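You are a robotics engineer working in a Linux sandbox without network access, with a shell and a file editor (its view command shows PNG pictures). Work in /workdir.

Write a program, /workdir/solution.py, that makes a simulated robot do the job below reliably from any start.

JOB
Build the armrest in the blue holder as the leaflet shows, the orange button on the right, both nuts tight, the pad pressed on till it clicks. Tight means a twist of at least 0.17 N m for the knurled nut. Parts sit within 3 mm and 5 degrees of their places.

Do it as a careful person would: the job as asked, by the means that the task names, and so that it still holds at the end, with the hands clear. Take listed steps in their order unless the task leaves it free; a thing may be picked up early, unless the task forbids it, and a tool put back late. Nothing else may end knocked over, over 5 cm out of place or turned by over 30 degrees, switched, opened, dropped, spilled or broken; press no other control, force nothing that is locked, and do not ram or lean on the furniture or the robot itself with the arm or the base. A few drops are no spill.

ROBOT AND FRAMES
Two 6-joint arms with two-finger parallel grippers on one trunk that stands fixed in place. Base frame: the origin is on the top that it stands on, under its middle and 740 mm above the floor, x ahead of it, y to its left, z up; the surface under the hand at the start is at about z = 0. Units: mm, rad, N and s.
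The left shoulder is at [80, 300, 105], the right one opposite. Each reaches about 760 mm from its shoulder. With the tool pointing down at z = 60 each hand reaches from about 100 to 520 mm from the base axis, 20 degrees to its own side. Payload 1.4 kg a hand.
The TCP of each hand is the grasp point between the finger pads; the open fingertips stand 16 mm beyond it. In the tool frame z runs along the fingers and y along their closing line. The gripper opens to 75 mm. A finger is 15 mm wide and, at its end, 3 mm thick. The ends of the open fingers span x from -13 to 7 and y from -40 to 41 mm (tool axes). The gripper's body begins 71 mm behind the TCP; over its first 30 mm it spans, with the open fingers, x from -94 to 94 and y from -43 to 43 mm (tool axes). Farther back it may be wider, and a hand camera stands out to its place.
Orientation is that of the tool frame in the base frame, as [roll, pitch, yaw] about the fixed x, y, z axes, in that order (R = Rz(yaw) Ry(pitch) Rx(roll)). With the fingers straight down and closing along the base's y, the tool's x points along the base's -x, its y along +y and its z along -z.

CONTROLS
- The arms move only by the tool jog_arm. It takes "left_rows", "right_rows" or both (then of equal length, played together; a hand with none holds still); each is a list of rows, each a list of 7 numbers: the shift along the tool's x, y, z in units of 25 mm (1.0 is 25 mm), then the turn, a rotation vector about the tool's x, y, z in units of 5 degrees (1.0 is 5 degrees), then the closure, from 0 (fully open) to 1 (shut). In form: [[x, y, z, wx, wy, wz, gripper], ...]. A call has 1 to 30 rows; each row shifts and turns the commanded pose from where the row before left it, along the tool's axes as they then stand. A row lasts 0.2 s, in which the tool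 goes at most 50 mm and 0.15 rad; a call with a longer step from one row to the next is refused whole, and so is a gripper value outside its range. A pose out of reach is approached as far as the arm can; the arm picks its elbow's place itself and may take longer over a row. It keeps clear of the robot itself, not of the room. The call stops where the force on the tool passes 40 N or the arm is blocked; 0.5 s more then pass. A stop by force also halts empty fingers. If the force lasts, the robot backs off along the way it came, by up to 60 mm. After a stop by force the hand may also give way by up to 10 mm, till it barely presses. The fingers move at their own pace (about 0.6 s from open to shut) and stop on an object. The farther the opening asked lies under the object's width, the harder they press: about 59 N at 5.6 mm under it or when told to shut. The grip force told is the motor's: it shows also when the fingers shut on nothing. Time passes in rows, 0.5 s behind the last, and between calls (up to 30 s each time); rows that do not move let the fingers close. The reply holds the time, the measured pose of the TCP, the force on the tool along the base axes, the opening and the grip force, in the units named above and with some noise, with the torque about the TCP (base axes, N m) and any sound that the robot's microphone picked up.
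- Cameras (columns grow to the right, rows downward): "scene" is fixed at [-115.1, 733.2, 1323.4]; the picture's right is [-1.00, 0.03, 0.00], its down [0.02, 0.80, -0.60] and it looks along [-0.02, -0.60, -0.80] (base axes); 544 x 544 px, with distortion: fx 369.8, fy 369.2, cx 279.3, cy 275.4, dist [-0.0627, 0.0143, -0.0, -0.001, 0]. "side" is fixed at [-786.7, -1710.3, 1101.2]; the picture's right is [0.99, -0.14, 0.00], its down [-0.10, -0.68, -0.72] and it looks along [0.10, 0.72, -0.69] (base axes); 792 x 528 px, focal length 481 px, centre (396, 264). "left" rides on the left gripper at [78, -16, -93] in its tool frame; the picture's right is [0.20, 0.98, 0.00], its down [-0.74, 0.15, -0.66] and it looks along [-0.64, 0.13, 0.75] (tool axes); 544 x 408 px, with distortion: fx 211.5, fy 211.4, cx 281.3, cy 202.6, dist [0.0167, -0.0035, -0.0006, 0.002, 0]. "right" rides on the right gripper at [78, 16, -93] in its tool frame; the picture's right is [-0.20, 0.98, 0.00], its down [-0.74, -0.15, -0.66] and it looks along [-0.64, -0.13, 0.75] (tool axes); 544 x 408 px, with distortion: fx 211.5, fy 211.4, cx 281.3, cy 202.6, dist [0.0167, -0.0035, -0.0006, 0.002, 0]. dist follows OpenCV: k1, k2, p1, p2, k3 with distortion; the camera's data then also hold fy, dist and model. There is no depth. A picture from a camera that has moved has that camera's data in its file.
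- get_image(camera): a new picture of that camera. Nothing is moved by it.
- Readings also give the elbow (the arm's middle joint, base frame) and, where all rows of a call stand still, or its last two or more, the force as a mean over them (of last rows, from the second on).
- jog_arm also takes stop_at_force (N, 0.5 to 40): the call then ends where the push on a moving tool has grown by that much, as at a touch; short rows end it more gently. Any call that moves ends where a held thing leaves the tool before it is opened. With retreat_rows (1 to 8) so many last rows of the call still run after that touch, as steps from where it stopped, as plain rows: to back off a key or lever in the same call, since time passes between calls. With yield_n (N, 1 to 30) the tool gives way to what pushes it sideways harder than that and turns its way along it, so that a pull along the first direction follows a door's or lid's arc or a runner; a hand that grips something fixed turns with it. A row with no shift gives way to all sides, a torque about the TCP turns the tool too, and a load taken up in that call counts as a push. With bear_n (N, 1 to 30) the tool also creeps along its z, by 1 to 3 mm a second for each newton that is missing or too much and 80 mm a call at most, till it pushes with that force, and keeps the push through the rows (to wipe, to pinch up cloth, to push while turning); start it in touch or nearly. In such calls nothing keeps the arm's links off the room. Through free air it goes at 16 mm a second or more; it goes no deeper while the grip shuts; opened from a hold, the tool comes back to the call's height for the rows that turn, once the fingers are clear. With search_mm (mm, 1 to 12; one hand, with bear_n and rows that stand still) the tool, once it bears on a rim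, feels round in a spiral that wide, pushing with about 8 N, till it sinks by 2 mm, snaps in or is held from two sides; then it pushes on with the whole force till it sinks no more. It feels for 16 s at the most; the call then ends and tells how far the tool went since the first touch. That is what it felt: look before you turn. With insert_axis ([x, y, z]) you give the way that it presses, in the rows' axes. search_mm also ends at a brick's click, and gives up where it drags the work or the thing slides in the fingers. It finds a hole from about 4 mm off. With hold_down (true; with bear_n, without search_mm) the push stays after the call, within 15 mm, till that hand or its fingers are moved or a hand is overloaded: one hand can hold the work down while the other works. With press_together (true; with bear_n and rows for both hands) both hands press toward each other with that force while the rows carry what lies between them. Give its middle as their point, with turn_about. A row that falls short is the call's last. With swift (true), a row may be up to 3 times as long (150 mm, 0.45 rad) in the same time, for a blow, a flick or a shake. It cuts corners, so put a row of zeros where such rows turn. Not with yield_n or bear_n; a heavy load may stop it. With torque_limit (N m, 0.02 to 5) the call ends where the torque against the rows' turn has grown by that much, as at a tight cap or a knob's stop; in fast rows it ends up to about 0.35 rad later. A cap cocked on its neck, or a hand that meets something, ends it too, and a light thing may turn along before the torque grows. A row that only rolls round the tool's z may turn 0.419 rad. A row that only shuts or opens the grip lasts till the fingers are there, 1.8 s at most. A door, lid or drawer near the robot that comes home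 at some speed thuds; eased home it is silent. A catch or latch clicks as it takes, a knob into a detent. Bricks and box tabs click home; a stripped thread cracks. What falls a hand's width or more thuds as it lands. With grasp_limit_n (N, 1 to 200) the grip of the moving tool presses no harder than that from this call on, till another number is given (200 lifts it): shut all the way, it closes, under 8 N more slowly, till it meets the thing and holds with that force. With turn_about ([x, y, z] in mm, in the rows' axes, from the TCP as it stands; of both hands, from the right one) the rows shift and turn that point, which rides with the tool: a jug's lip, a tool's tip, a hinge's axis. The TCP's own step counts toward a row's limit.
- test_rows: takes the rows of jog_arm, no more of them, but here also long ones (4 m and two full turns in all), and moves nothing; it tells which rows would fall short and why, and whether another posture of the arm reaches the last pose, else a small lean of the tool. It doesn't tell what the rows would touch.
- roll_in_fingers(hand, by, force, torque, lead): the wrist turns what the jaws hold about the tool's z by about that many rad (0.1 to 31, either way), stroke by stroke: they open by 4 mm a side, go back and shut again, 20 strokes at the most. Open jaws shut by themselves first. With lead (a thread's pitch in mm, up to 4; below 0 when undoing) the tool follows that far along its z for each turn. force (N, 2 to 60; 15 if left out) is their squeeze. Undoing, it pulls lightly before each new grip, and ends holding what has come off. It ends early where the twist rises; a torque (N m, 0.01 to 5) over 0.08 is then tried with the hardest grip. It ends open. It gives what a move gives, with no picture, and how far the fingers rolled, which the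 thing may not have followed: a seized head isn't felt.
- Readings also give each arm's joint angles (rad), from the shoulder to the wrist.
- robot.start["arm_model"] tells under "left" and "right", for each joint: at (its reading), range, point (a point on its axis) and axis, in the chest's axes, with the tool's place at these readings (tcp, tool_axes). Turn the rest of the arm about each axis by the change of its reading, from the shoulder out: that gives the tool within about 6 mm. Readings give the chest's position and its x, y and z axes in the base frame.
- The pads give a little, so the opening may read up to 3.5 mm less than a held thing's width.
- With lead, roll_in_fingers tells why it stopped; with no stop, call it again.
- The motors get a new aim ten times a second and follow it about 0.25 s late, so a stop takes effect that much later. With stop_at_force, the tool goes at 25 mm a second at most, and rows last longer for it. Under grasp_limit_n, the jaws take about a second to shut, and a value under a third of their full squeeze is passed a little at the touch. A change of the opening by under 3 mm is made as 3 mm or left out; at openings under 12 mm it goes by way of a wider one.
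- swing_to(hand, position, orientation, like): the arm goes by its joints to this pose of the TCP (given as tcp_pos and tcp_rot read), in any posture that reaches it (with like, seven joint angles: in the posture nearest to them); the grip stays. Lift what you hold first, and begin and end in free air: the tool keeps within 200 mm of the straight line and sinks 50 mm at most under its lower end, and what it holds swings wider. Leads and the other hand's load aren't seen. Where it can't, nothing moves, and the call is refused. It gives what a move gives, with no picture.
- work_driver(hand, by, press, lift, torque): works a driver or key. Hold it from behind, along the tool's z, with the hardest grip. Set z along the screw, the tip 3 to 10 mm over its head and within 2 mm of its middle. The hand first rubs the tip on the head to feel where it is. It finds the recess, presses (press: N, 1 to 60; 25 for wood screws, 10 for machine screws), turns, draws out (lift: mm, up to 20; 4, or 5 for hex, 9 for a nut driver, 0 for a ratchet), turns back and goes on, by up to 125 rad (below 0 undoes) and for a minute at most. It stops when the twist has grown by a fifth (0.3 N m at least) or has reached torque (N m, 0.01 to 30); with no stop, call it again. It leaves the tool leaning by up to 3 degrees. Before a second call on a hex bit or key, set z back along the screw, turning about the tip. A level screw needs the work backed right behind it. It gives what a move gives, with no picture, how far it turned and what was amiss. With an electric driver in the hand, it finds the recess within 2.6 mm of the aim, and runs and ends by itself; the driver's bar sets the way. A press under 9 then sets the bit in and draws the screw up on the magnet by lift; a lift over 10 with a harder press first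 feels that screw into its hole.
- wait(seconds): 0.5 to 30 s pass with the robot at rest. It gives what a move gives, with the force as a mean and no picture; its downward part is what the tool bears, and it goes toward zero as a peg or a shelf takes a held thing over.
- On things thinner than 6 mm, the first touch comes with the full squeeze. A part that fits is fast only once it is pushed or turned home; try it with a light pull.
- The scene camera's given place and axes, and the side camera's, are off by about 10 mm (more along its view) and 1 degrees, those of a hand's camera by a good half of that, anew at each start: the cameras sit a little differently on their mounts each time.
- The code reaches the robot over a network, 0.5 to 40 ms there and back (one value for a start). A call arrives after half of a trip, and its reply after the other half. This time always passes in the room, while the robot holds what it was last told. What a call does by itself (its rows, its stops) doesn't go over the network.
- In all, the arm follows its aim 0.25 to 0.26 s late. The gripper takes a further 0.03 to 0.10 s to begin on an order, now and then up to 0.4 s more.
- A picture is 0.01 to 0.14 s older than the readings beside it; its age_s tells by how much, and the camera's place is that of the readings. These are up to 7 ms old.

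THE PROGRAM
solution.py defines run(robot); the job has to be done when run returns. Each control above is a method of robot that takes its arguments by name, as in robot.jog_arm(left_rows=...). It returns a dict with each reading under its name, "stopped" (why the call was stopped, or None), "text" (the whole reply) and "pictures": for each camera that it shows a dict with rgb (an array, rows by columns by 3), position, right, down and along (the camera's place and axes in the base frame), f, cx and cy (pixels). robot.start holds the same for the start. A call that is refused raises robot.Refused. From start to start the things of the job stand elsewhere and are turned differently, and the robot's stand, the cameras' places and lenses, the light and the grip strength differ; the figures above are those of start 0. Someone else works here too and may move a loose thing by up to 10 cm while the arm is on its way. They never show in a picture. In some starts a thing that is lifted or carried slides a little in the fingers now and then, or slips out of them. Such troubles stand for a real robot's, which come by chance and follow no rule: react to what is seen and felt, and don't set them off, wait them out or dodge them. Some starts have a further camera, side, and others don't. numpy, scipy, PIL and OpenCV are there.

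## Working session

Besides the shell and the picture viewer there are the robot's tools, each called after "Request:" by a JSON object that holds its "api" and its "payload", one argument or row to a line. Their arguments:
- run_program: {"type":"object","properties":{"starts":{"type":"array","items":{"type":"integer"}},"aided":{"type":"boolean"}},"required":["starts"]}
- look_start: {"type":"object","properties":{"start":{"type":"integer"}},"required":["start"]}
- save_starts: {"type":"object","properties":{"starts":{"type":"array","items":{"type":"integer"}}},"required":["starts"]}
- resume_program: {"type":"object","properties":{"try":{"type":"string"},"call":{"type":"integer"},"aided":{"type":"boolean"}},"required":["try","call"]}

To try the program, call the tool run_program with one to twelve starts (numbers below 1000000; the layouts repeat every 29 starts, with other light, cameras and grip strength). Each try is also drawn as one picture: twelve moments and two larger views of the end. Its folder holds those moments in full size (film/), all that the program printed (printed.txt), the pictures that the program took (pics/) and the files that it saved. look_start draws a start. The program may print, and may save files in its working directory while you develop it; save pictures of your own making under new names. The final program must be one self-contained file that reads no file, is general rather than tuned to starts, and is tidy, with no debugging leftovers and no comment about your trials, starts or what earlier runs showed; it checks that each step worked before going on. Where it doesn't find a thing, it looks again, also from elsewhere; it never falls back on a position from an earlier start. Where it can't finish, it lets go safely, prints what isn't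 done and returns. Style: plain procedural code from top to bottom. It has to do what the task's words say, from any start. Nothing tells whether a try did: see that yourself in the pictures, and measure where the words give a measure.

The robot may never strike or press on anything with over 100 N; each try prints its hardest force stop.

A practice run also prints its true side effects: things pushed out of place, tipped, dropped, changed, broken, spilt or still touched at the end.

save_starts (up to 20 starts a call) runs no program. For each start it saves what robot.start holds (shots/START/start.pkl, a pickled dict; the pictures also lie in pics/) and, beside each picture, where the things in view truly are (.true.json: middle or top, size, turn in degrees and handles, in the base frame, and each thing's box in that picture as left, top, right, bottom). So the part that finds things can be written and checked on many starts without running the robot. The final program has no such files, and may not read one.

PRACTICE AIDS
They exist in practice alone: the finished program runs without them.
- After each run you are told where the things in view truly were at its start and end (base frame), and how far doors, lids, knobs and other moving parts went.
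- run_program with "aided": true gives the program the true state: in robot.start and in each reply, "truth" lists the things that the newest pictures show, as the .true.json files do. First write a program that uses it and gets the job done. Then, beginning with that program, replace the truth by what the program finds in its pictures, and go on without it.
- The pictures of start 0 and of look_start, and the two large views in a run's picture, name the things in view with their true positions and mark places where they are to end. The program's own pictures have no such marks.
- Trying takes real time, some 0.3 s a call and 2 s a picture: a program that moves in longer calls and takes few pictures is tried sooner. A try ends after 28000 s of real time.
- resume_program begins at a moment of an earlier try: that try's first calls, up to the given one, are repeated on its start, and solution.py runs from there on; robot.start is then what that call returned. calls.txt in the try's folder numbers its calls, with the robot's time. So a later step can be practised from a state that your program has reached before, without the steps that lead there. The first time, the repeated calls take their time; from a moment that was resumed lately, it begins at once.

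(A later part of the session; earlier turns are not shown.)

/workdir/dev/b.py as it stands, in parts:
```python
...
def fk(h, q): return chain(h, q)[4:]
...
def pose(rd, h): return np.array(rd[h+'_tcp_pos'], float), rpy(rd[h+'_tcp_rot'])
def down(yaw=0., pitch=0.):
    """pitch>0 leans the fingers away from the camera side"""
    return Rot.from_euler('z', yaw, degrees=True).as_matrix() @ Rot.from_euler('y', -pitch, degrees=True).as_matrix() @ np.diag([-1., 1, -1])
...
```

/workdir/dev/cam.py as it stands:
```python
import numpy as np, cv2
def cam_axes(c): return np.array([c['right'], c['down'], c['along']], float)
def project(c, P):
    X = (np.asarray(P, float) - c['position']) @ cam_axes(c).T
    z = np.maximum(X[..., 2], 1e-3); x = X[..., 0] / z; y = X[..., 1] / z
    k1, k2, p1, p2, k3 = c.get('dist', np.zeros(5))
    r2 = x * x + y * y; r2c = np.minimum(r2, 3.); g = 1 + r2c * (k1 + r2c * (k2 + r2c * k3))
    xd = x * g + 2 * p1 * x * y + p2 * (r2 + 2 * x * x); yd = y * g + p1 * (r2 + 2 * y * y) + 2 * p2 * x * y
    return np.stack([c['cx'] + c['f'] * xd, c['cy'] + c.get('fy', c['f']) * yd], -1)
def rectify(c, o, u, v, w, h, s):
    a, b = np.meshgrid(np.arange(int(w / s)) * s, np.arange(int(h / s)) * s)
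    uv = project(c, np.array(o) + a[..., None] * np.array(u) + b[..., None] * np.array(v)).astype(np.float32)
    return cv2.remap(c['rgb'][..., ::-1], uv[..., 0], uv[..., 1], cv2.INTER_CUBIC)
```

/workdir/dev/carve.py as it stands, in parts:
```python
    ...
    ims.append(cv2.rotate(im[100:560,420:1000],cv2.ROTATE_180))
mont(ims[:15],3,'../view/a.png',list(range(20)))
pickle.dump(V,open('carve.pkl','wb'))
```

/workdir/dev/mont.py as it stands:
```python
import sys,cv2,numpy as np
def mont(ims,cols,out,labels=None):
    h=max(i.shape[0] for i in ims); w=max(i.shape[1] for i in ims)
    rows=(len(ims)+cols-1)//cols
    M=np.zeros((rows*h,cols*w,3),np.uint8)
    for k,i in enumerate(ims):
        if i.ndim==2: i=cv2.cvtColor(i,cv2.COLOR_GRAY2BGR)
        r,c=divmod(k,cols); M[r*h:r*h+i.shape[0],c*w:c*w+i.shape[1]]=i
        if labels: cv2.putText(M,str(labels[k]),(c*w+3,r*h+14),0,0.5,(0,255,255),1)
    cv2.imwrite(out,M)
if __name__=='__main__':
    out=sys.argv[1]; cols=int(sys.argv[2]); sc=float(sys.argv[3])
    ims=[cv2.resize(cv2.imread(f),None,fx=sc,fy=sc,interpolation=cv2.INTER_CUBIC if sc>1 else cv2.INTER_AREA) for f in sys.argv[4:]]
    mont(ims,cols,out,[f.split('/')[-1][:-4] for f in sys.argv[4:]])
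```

View /workdir/view/a.png

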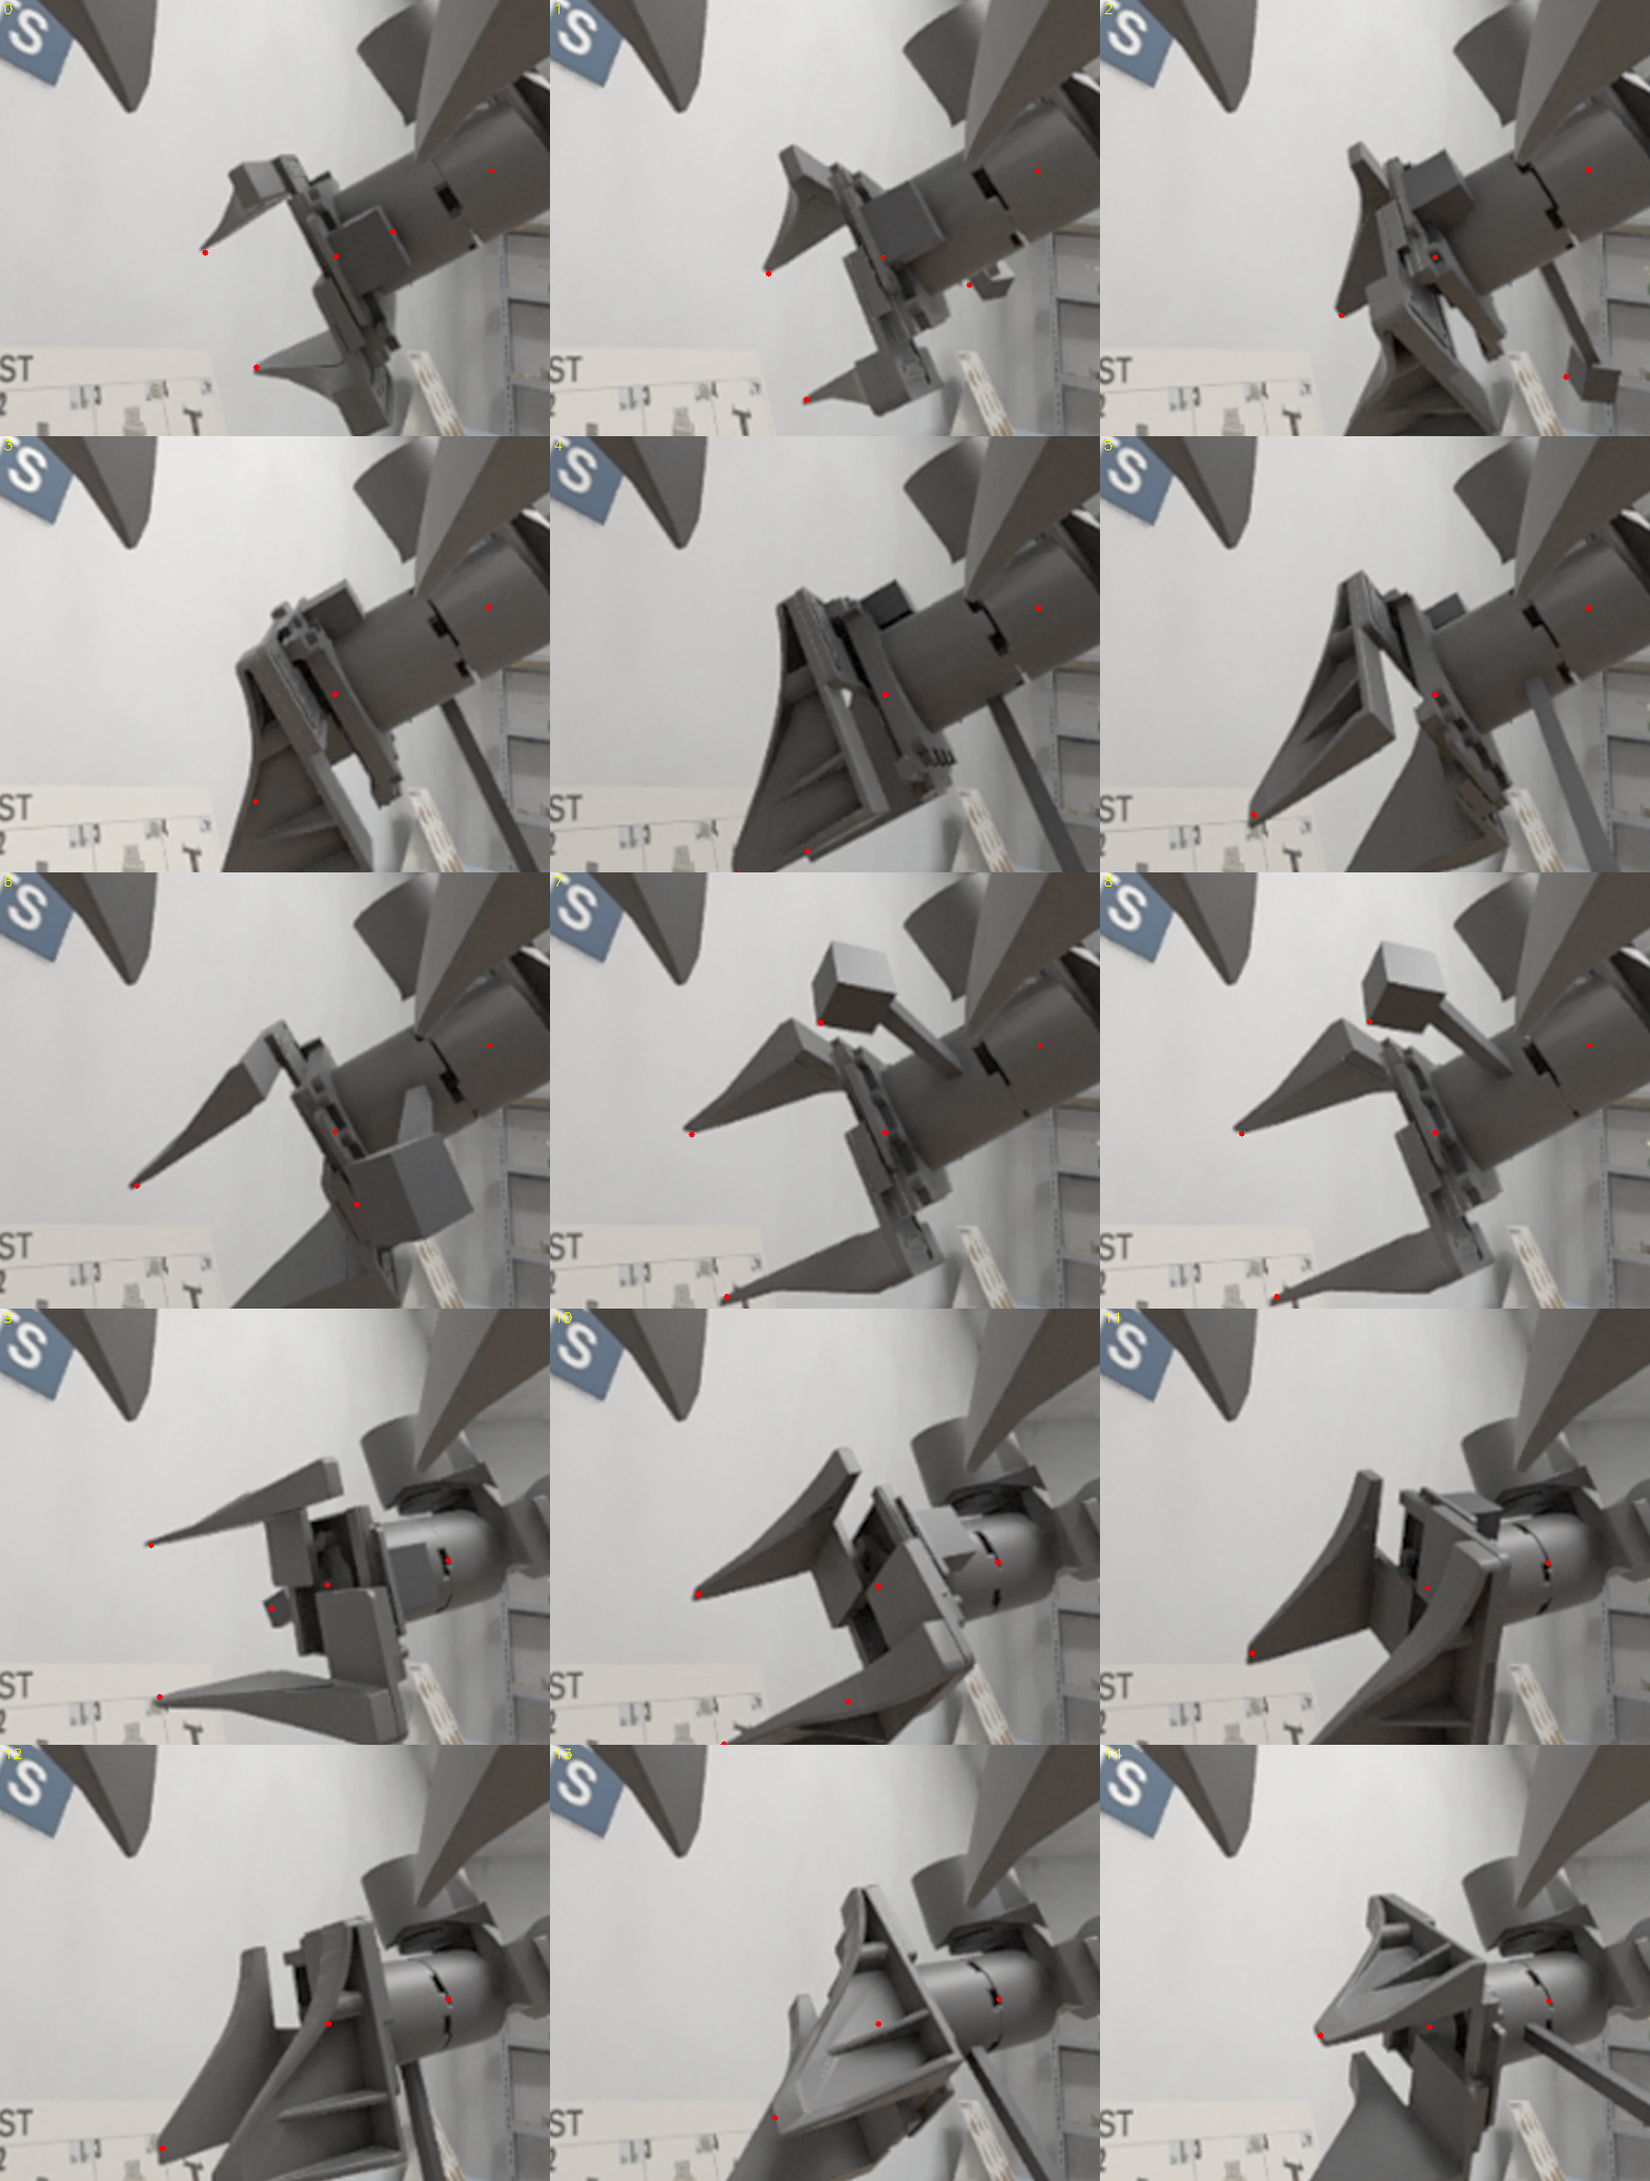

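```bash
cd /workdir/dev; cat > carve2.py <<'E'
import pickle
from cam import *
from b import *
from mont import mont
V=pickle.load(open('carve.pkl','rb'))
xs=np.arange(-110,115,1.5);ys=np.arange(-90,90,1.5);zs=np.arange(-230,30,1.5)
G=np.stack(np.meshgrid(xs,ys,zs,indexing='ij'),-1).reshape(-1,3)
idx=np.arange(len(G));bad=np.zeros(len(G),int)
for c,p,R in V:
    g=cv2.cvtColor(c['rgb'],cv2.COLOR_RGB2GRAY); m=(g>150)
    u=project(c,p+G[idx]@R.T).round().astype(int);ok=(u[:,0]>=0)&(u[:,0]<544)&(u[:,1]>=0)&(u[:,1]<408)
    bad[idx[ok]]+=m[u[ok,1],u[ok,0]]
    idx=idx[bad[idx]<2]
x=[x for x in pickle.load(open('../runs/007_start0/log.pkl','rb')) if x['kind']=='pic'][7]
c=dict(x['pic']);p,R=pose(x['rd'],'right');c['position']=c['position']+R@[-2.5,-2.5,1.5]
g=cv2.cvtColor(c['rgb'],cv2.COLOR_RGB2GRAY);m=g>125;m[340:]=0
u=project(c,p+G[idx]@R.T).round().astype(int);ok=(u[:,0]>=0)&(u[:,0]<544)&(u[:,1]>=0)&(u[:,1]<408)
rem=np.zeros(len(idx),bool);rem[ok]=cv2.morphologyEx(m.astype(np.uint8),cv2.MORPH_OPEN,np.ones((3,3)))[u[ok,1],u[ok,0]]>0
rem&=(G[idx,2]>-45)
P=G[idx[~rem]]
def view(a,b,d,flip=1):
    s=3;im=np.full((800,760,3),255,np.uint8)
    o={0:115,1:115,2:230}
    for q in P[np.argsort(P[:,d]*flip)]:
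        v=int(np.clip(128+q[d]*flip*1.2+(100 if d==2 else 0),0,230));x,y=int((q[a]+o[a])*s),int((q[b]+o[b])*s);im[y-2:y+3,x-2:x+3]=v
    for k in range(-240,140,20):
        cv2.line(im,((k+o[a])*s,0),((k+o[a])*s,800),(0,0,255) if k==0 else (255,160,100),1);cv2.putText(im,str(k),((k+o[a])*s,12),0,.4,(0,0,0))
        cv2.line(im,(0,(k+o[b])*s),(760,(k+o[b])*s),(0,0,255) if k==0 else (255,160,100),1);cv2.putText(im,str(k),(0,(k+o[b])*s),0,.4,(0,0,0))
    return im
mont([view(0,2,1),view(1,2,0,-1)],2,'../view/a.png')
for z in np.arange(22,-110,-6):
    Q=P[abs(P[:,2]-z)<.8];Q=Q[Q[:,0]<45]
    print(z,[(A[:,0].min(),A[:,0].max(),A[:,1].min(),A[:,1].max()) if len(A) else None for A in (Q[Q[:,1]<0],Q[Q[:,1]>0])].__repr__().replace('np.float64',''))
E
python3 carve2.py
```

```text
22 [None, None]
16 [((-5.0), (5.5), (-40.5), (-39.0)), ((-5.0), (5.5), (37.5), (40.5))]
10 [((-11.0), (7.0), (-45.0), (-37.5)), ((-11.0), (7.0), (37.5), (42.0))]
4 [((-17.0), (8.5), (-43.5), (-37.5)), ((-17.0), (8.5), (37.5), (42.0))]
-2 [((-24.5), (8.5), (-45.0), (-37.5)), ((-24.5), (7.0), (37.5), (45.0))]
-8 [((-29.0), (8.5), (-46.5), (-37.5)), ((-29.0), (8.5), (36.0), (48.0))]
-14 [((-35.0), (8.5), (-49.5), (-37.5)), ((-33.5), (10.0), (36.0), (51.0))]
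-20 [((-41.0), (10.0), (-54.0), (-37.5)), ((-39.5), (10.0), (36.0), (52.5))]
-26 [((-47.0), (11.5), (-55.5), (-37.5)), ((-47.0), (10.0), (34.5), (55.5))]
-32 [((-54.5), (13.0), (-58.5), (-37.5)), ((-53.0), (13.0), (34.5), (57.0))]
-38 [((-62.0), (10.0), (-61.5), (-37.5)), ((-63.5), (14.5), (36.0), (58.5))]
-44 [((-80.0), (10.0), (-63.0), (-36.0)), ((-78.5), (22.0), (36.0), (60.0))]
-50 [((-90.5), (41.5), (-69.0), (-30.0)), ((-92.0), (22.0), (31.5), (63.0))]
-56 [((-95.0), (43.0), (-66.0), (-1.5)), ((-95.0), (29.5), (1.5), (63.0))]
-62 [((-90.5), (43.0), (-66.0), (-1.5)), ((-95.0), (31.0), (1.5), (64.5))]
-68 [((-87.5), (23.5), (-66.0), (-1.5)), ((-101.0), (35.5), (1.5), (66.0))]
-74 [((-98.0), (41.5), (-64.5), (-1.5)), ((-101.0), (44.5), (1.5), (69.0))]
-80 [((-98.0), (44.5), (-57.0), (-1.5)), ((-98.0), (44.5), (1.5), (69.0))]
-86 [((-98.0), (44.5), (-58.5), (-1.5)), ((-98.0), (44.5), (1.5), (78.0))]
-92 [((-98.0), (44.5), (-60.0), (-1.5)), ((-98.0), (44.5), (1.5), (81.0))]
-98 [((-99.5), (44.5), (-60.0), (-1.5)), ((-96.5), (44.5), (1.5), (82.5))]
-104 [((-99.5), (44.5), (-58.5), (-1.5)), ((-96.5), (44.5), (1.5), (84.0))]
```

View /workdir/view/a.png

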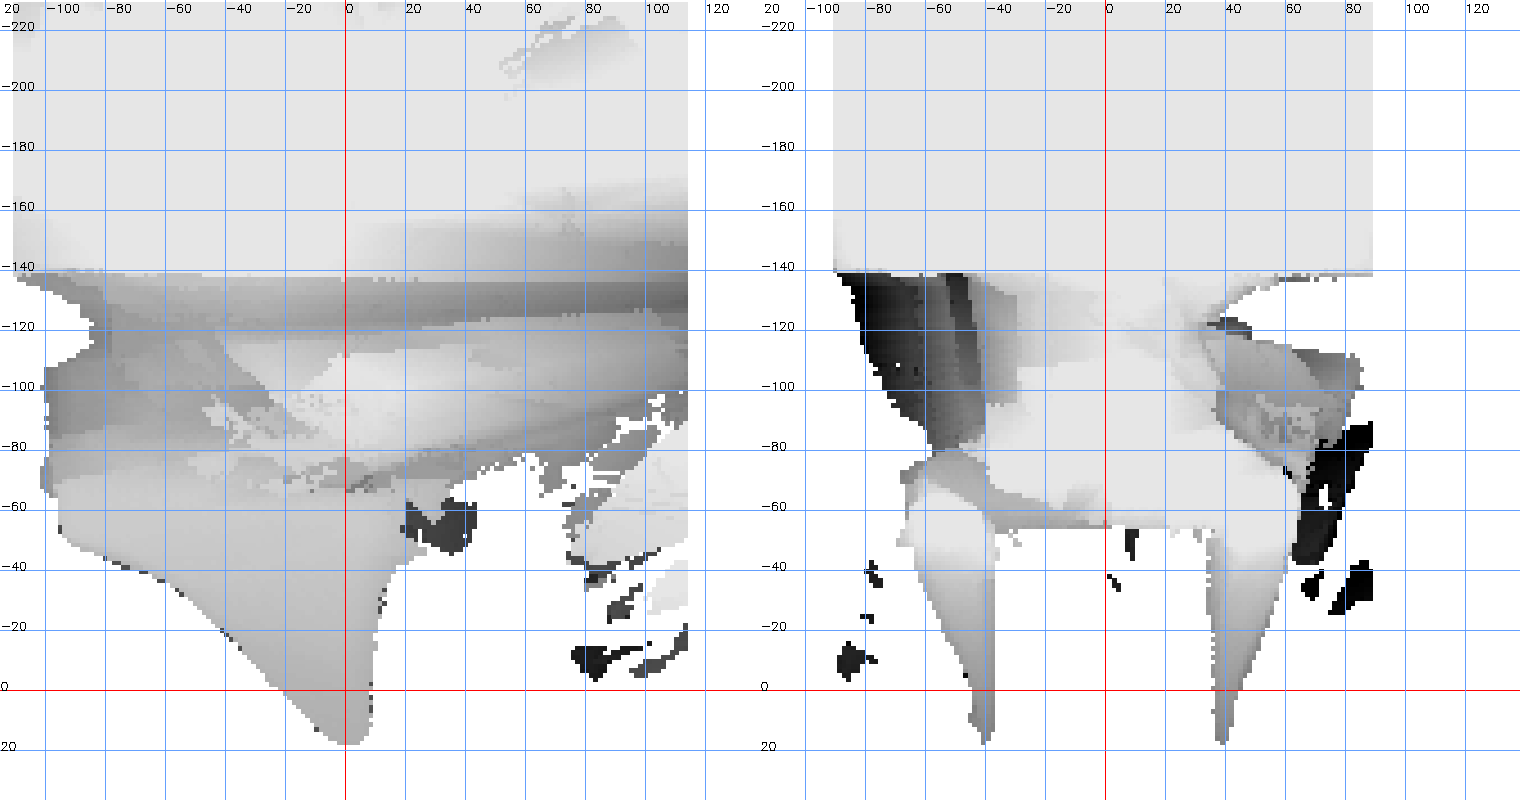

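```bash
mkdir -p /workdir/src; cd /workdir/src; cat > a_geo.py <<'E'
"""Builds the armrest in the blue holder, step by step as the leaflet shows.

The hand cameras calibrate the arms and find the parts by matching edge models.
Every part is then picked up, measured in the fingers and guided onto its seat.
Units are mm, rad, N and s; poses are 4 x 4 matrices in the base frame.
"""
import itertools
from types import SimpleNamespace

import cv2
import numpy as np
from scipy.spatial.transform import Rotation

DEG = np.pi / 180
UP = np.array([0., 0., 1.])
HANDS = ("left", "right")
OTHER = {"left": "right", "right": "left"}

state = SimpleNamespace(robot=None, reading=None, arms={}, things={}, shots=[], rng=np.random.default_rng(0))


class Trouble(Exception):
    """A step did not go as planned."""


# ---------------------------------------------------------------- geometry

def turn(axis, angle):
    """Rotation matrices about the x (0), y (1) or z (2) axis."""
    angle = np.asarray(angle, float)
    i, j = (axis + 1) % 3, (axis + 2) % 3
    R = np.zeros(angle.shape + (3, 3))
    R[..., axis, axis] = 1
    R[..., i, i] = R[..., j, j] = np.cos(angle)
    R[..., j, i] = np.sin(angle)
    R[..., i, j] = -R[..., j, i]
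    return R


def frame(p=(0, 0, 0), R=np.eye(3)):
    p = np.asarray(p, float)
    T = np.zeros(np.broadcast_shapes(p.shape[:-1], R.shape[:-2]) + (4, 4))
    T[..., :3, :3], T[..., :3, 3], T[..., 3, 3] = R, p, 1
    return T


def inverse(T):
    R = np.swapaxes(T[..., :3, :3], -1, -2)
    return frame(-(R @ T[..., :3, 3:])[..., 0], R)


def carry(T, points):
    return np.asarray(points, float) @ np.swapaxes(T[..., :3, :3], -1, -2) + (
        T[..., None, :3, 3] if T.ndim > 2 else T[:3, 3])


def shifted(T, by):
    return frame(T[..., :3, 3] + by, T[..., :3, :3])


def nudged(T, d):
    """T shifted by d[:3] and turned by d[3:] about its own origin, both along the base axes."""
    return frame(T[:3, 3] + d[:3], Rotation.from_rotvec(d[3:]).as_matrix() @ T[:3, :3])


def gap(A, B):
    """The nudge that takes pose A to pose B."""
    return np.r_[B[:3, 3] - A[:3, 3], Rotation.from_matrix(B[:3, :3] @ A[:3, :3].T).as_rotvec()]


def unit(v):
    return v / np.maximum(np.linalg.norm(v, axis=-1, keepdims=True), 1e-9)


def norm(v):
    return np.linalg.norm(v, axis=-1)


def heading(T):
    return np.arctan2(T[1, 0], T[0, 0])


def pointing(yaw, lean, roll=0.):
    """Tool axes: fingers down, leaned towards the direction yaw, then rolled about themselves."""
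    return turn(2, yaw) @ turn(1, np.pi - np.asarray(lean)) @ turn(2, roll)


# ---------------------------------------------------------------- arm kinematics

MIRROR = {"left": -1, "right": 1}
FOOT = {"left": np.array([60., 300., 105.]), "right": np.array([60., -300., 105.])}
UPPER_ARM, FOREARM, WRIST, TOOL = 264., np.array([-60., 0., 245.]), 74., np.array([44., 0., 166.35])
LOWEST = np.array([-2.4, -1.3, .35, -1.5, .3, -2.0])
HIGHEST = np.array([2.4, 2.0, 2.85, 1.5, 2.84, 2.0])
LINK_MASS = (0., 1.47, .98, .47, .4, .7)


def linkage(hand, q):
    """A point on each joint's axis, the axes and the tool pose, for one or many sets of joint angles."""
    s, q = MIRROR[hand], np.asarray(q, float)
    R = turn(2, s * q[..., 0])
    pitch_axis, shoulder = R[..., 1], FOOT[hand] + 20 * R[..., 0]
    R = R @ turn(1, q[..., 1])
    elbow = shoulder + UPPER_ARM * R[..., 2]
    R = R @ turn(1, q[..., 2])
    wrist = elbow + R @ FOREARM
    R = R @ turn(1, q[..., 3])
    centre, swivel_axis = wrist + WRIST * R[..., 2], s * R[..., 0]
    R = R @ turn(0, s * (q[..., 4] - np.pi / 2)) @ turn(2, s * q[..., 5])
    points = np.stack([FOOT[hand] + 0 * shoulder, shoulder, elbow, wrist, centre, centre], -2)
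    axes = np.stack([s * UP + 0 * shoulder, pitch_axis, pitch_axis, pitch_axis, swivel_axis, s * R[..., 2]], -2)
    return points, axes, frame(centre + R @ TOOL, R)


def solve_joints(hand, T):
    """Joint angles for one or many tool poses; NaN where the arm is too short."""
    s, R = MIRROR[hand], T[..., :3, :3]
    w = T[..., :3, 3] - R @ TOOL - FOOT[hand]
    swing = np.arctan2(w[..., 1], w[..., 0])
    M = turn(2, -swing) @ R
    pitch = (np.arctan2(M[..., 0, 2], M[..., 2, 2]) + 1) % (2 * np.pi) - 1
    r, z = norm(w[..., :2]) - 20 - WRIST * np.sin(pitch), w[..., 2] - WRIST * np.cos(pitch)
    length = norm(FOREARM)
    cosine = (r * r + z * z - UPPER_ARM ** 2 - length ** 2) / (2 * UPPER_ARM * length)
    bend = np.arccos(np.where(abs(cosine) <= 1, cosine, np.nan))
    shoulder = np.arctan2(r, z) - np.arctan2(length * np.sin(bend), UPPER_ARM + length * np.cos(bend))
    elbow = bend - np.arctan2(FOREARM[0], FOREARM[2])
    return np.stack([s * swing, shoulder, elbow, pitch - shoulder - elbow,
                     np.pi / 2 - s * np.arcsin(np.clip(M[..., 1, 2], -1, 1)),
                     s * np.arctan2(M[..., 1, 0], M[..., 1, 1])], -1)


def jacobian(hand, q, point):
    """How a point on the tool shifts and turns with each joint (6 x 6)."""
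    points, axes, _ = linkage(hand, q)
    return np.c_[np.cross(axes, point - points), axes].T


def own_weight(hand, q):
    """The torque (N m) that the arm's weight puts on each joint."""
    points, axes, T = linkage(hand, q)
    middles = (points + np.roll(points, -1, -2)) / 2
    middles[..., 5, :] = points[..., 5, :] + 80 * T[..., :3, 2]
    mass = np.array(LINK_MASS)[:, None]
    beyond = np.flip(np.cumsum(np.flip(mass * middles, -2), -2), -2) - np.cumsum(mass[::-1], 0)[::-1] * points
    return (np.cross(beyond, -9.81e-3 * UP) * axes).sum(-1)
E
cat > ../dev/t.py <<'E'
import sys; sys.path.insert(0,'/workdir/src')
from a_geo import *
import b
q=np.array([.3,.2,1.4,1.2,1.3,.5])
for h in HANDS:
    P,A,T=linkage(h,q);print(T[:3,3],b.fk(h,q)[0],solve_joints(h,T),own_weight(h,q),own_weight(h,np.array([q,q])).shape)
print(pointing(.3,.5)-b.down(np.degrees(.3),np.degrees(.5)))
E
cd ../dev; python3 t.py
python3 - <<'E'
import pickle,cv2,numpy as np
from cam import *
from mont import mont
L=[x for x in pickle.load(open('../runs/006_start0/log.pkl','rb')) if x['kind']=='pic']
th,X,C,R=pickle.load(open('fit_006_start0.pkl','rb'))
ims=[]
for tgt,rad in (([340,-30,15],110),([119,5,80],110),([459,91,80],110),([0,0,80],130)):
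    best=[]
    for i,x in enumerate(L):
        c=dict(x['pic']);c['position']=C[i];c['right'],c['down'],c['along']=R[i].T
        u=project(c,tgt);d=(tgt-C[i])@R[i][:,2]
        if d>0 and 30<u[0]<514 and 30<u[1]<170: best.append((np.linalg.norm(tgt-C[i]),i,c))
    for d,i,c in sorted(best,key=lambda a:a[0])[:4]:
        v=(tgt-C[i])/d;r=np.cross(v,[0,0,1]);r/=np.linalg.norm(r);dn=np.cross(v,r)
        im=rectify(c,tgt-r*rad-dn*rad,r,dn,2*rad,2*rad,rad/220)
        ims.append((255*(im/255.)**.7).astype(np.uint8))
mont(ims,4,'../view/a.png')
E
```

```text
[384.10213769 131.88839077 188.18848824] [384.10213769 131.88839077 188.18848824] [0.3 0.2 1.4 1.2 1.3 0.5] [ 0.00000000e+00  7.17657457e+00  5.48637052e+00  5.01969769e-01
  1.38462547e-01 -7.63278329e-17] (2, 6)
[ 384.10213769 -131.88839077  188.18848824] [ 384.10213769 -131.88839077  188.18848824] [0.3 0.2 1.4 1.2 1.3 0.5] [ 0.00000000e+00  7.17657457e+00  5.48637052e+00  5.01969769e-01
  1.38462547e-01 -7.63278329e-17] (2, 6)
[[-1.11022302e-16 -5.55111512e-17  1.11022302e-16]
 [ 0.00000000e+00  2.22044605e-16  2.77555756e-17]
 [-1.66533454e-16  0.00000000e+00 -1.11022302e-16]]
```

View /workdir/view/a.png

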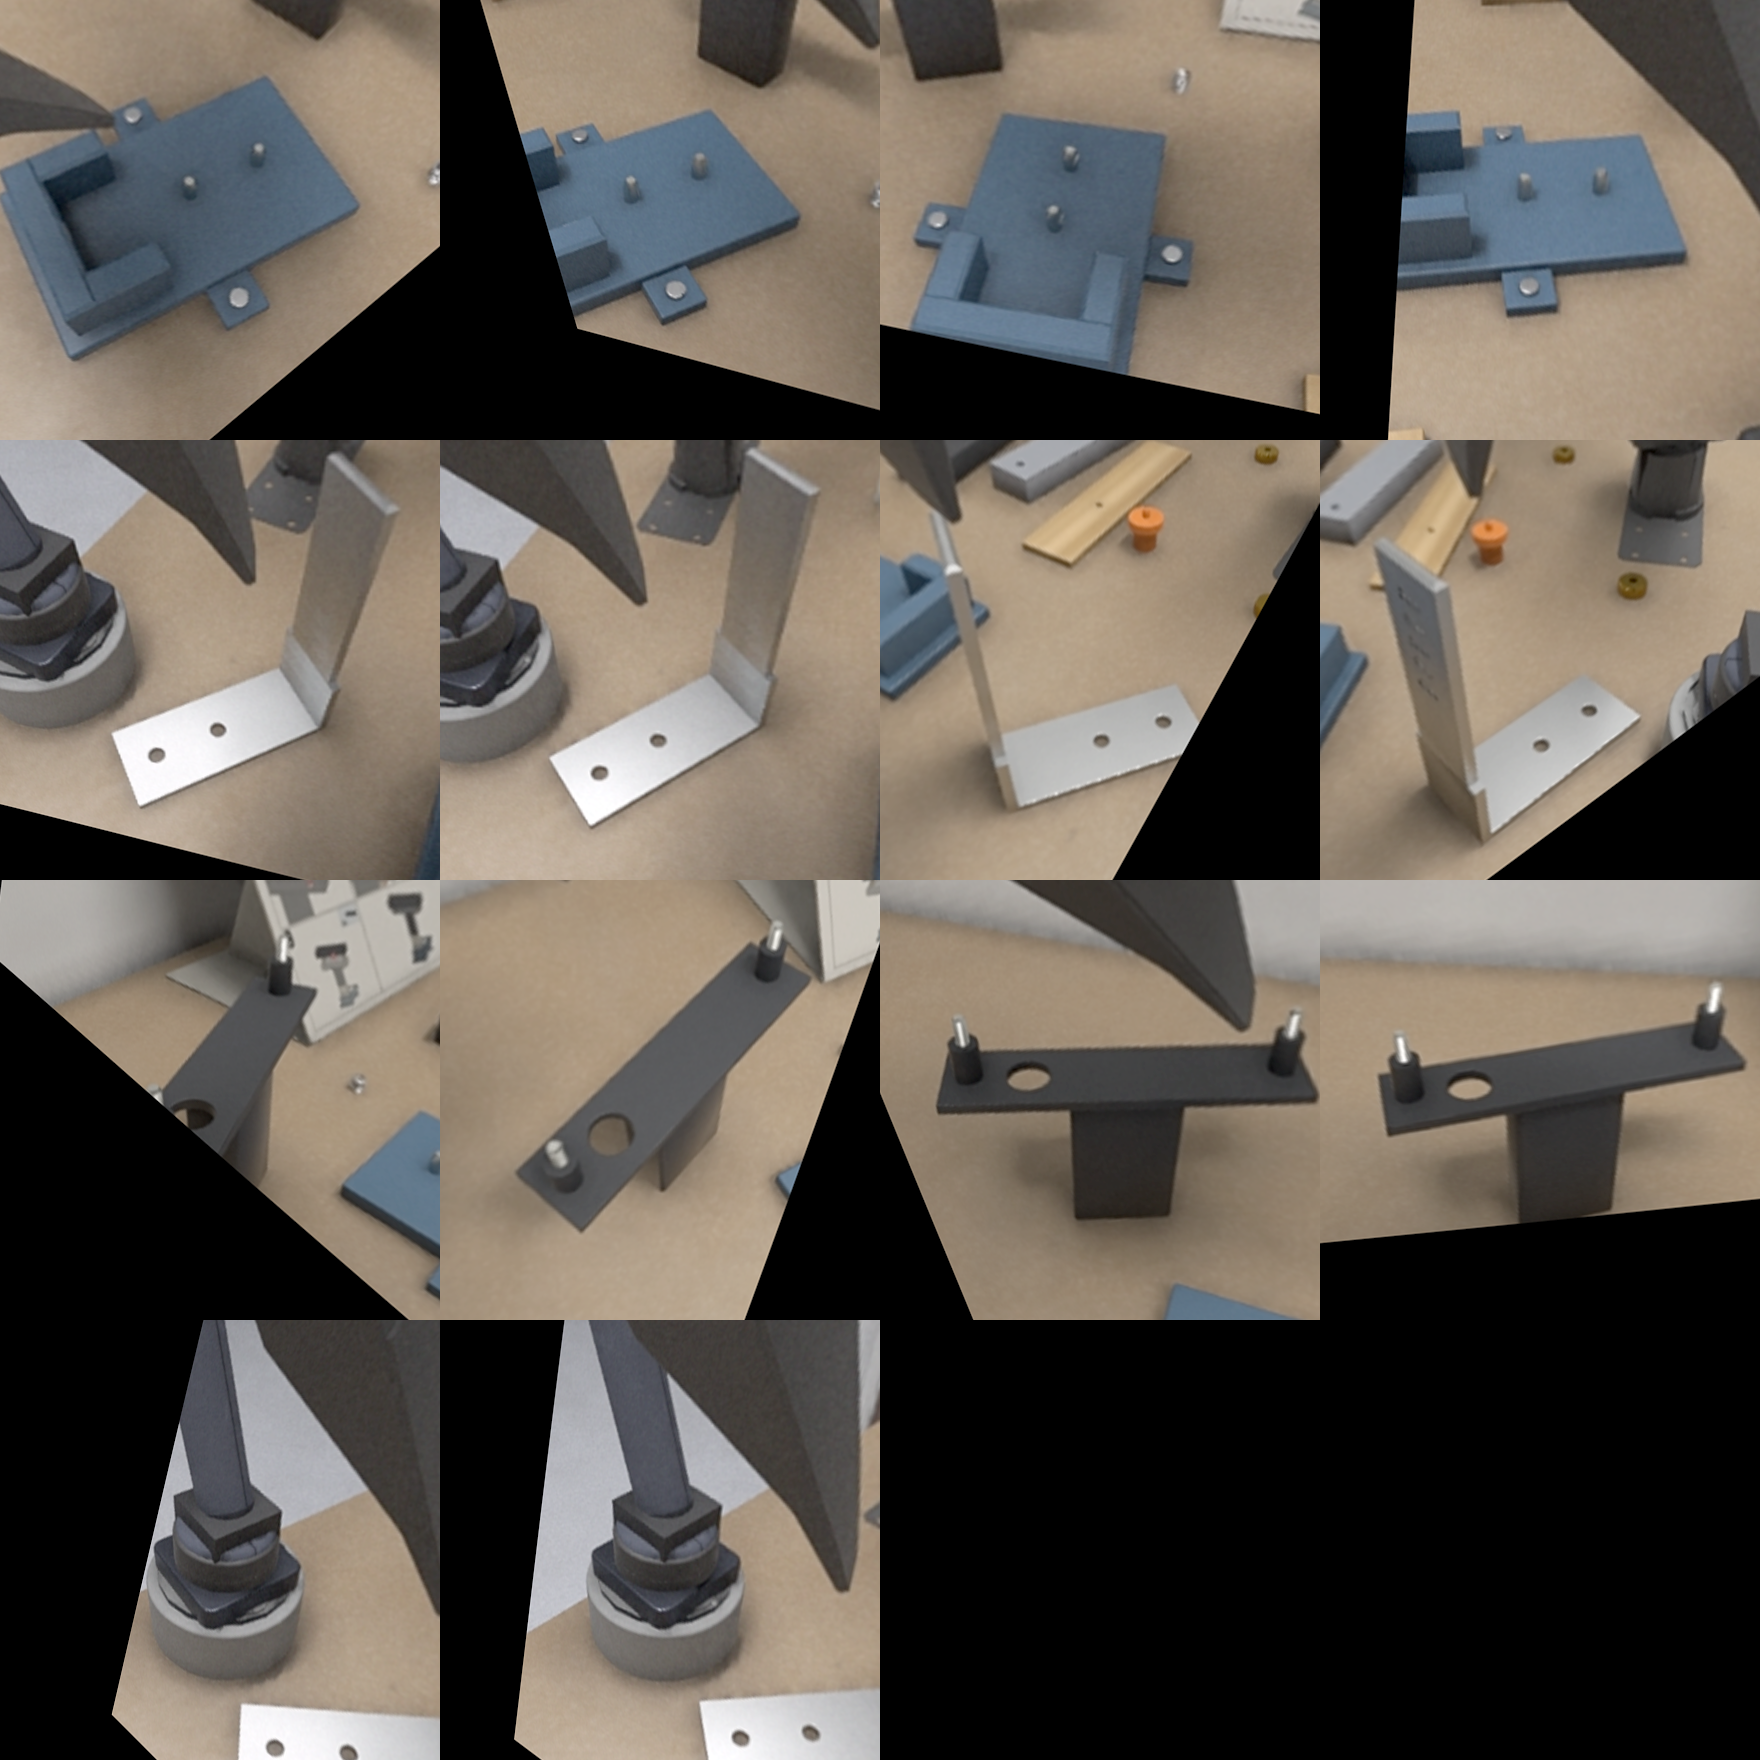

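```bash
cd /workdir/dev; python3 - <<'E'
import pickle,cv2,numpy as np
from cam import *
from mont import mont
L=[x for x in pickle.load(open('../runs/006_start0/log.pkl','rb')) if x['kind']=='pic']
th,X,C,R=pickle.load(open('fit_006_start0.pkl','rb'))
def cam(i):
    c=dict(L[i]['pic']);c['position']=C[i];c['right'],c['down'],c['along']=R[i].T;return c
def grid(i,o,u,v,rad=100):
    o,u,v=map(np.array,(o,u,v));s=rad/290
    im=rectify(cam(i),o-u*rad-v*rad,u,v,2*rad,2*rad,s);im=(255*(im/255.)**.7).astype(np.uint8)
    for a in range(-100,101,20):
        for b in range(-100,101,20): cv2.circle(im,(int((a+rad)/s),int((b+rad)/s)),2 if a or b else 4,(0,0,255),-1)
    return im
ims=[]
for z in (12,36): ims.append(grid(30,[340,-20,z],[1,0,0],[0,-1,0]))
a=np.radians(143-90);u=np.array([np.cos(a),np.sin(a),0]);v=np.array([u[1],-u[0],0])
ims.append(grid(34,[119,5,5],u,v))
ims.append(grid(50,np.array([119,5,83])+u*61,v,[0,0,-1.]))
a=np.radians(111);u=np.array([np.cos(a),np.sin(a),0]);v=np.array([u[1],-u[0],0])
ims.append(grid(26,[459,91,68],u,[0,0,-1.]))
ims.append(grid(30,[459,91,100],u,v))
mont(ims,3,'../view/a.png')
E
```

```text
(no output)
```

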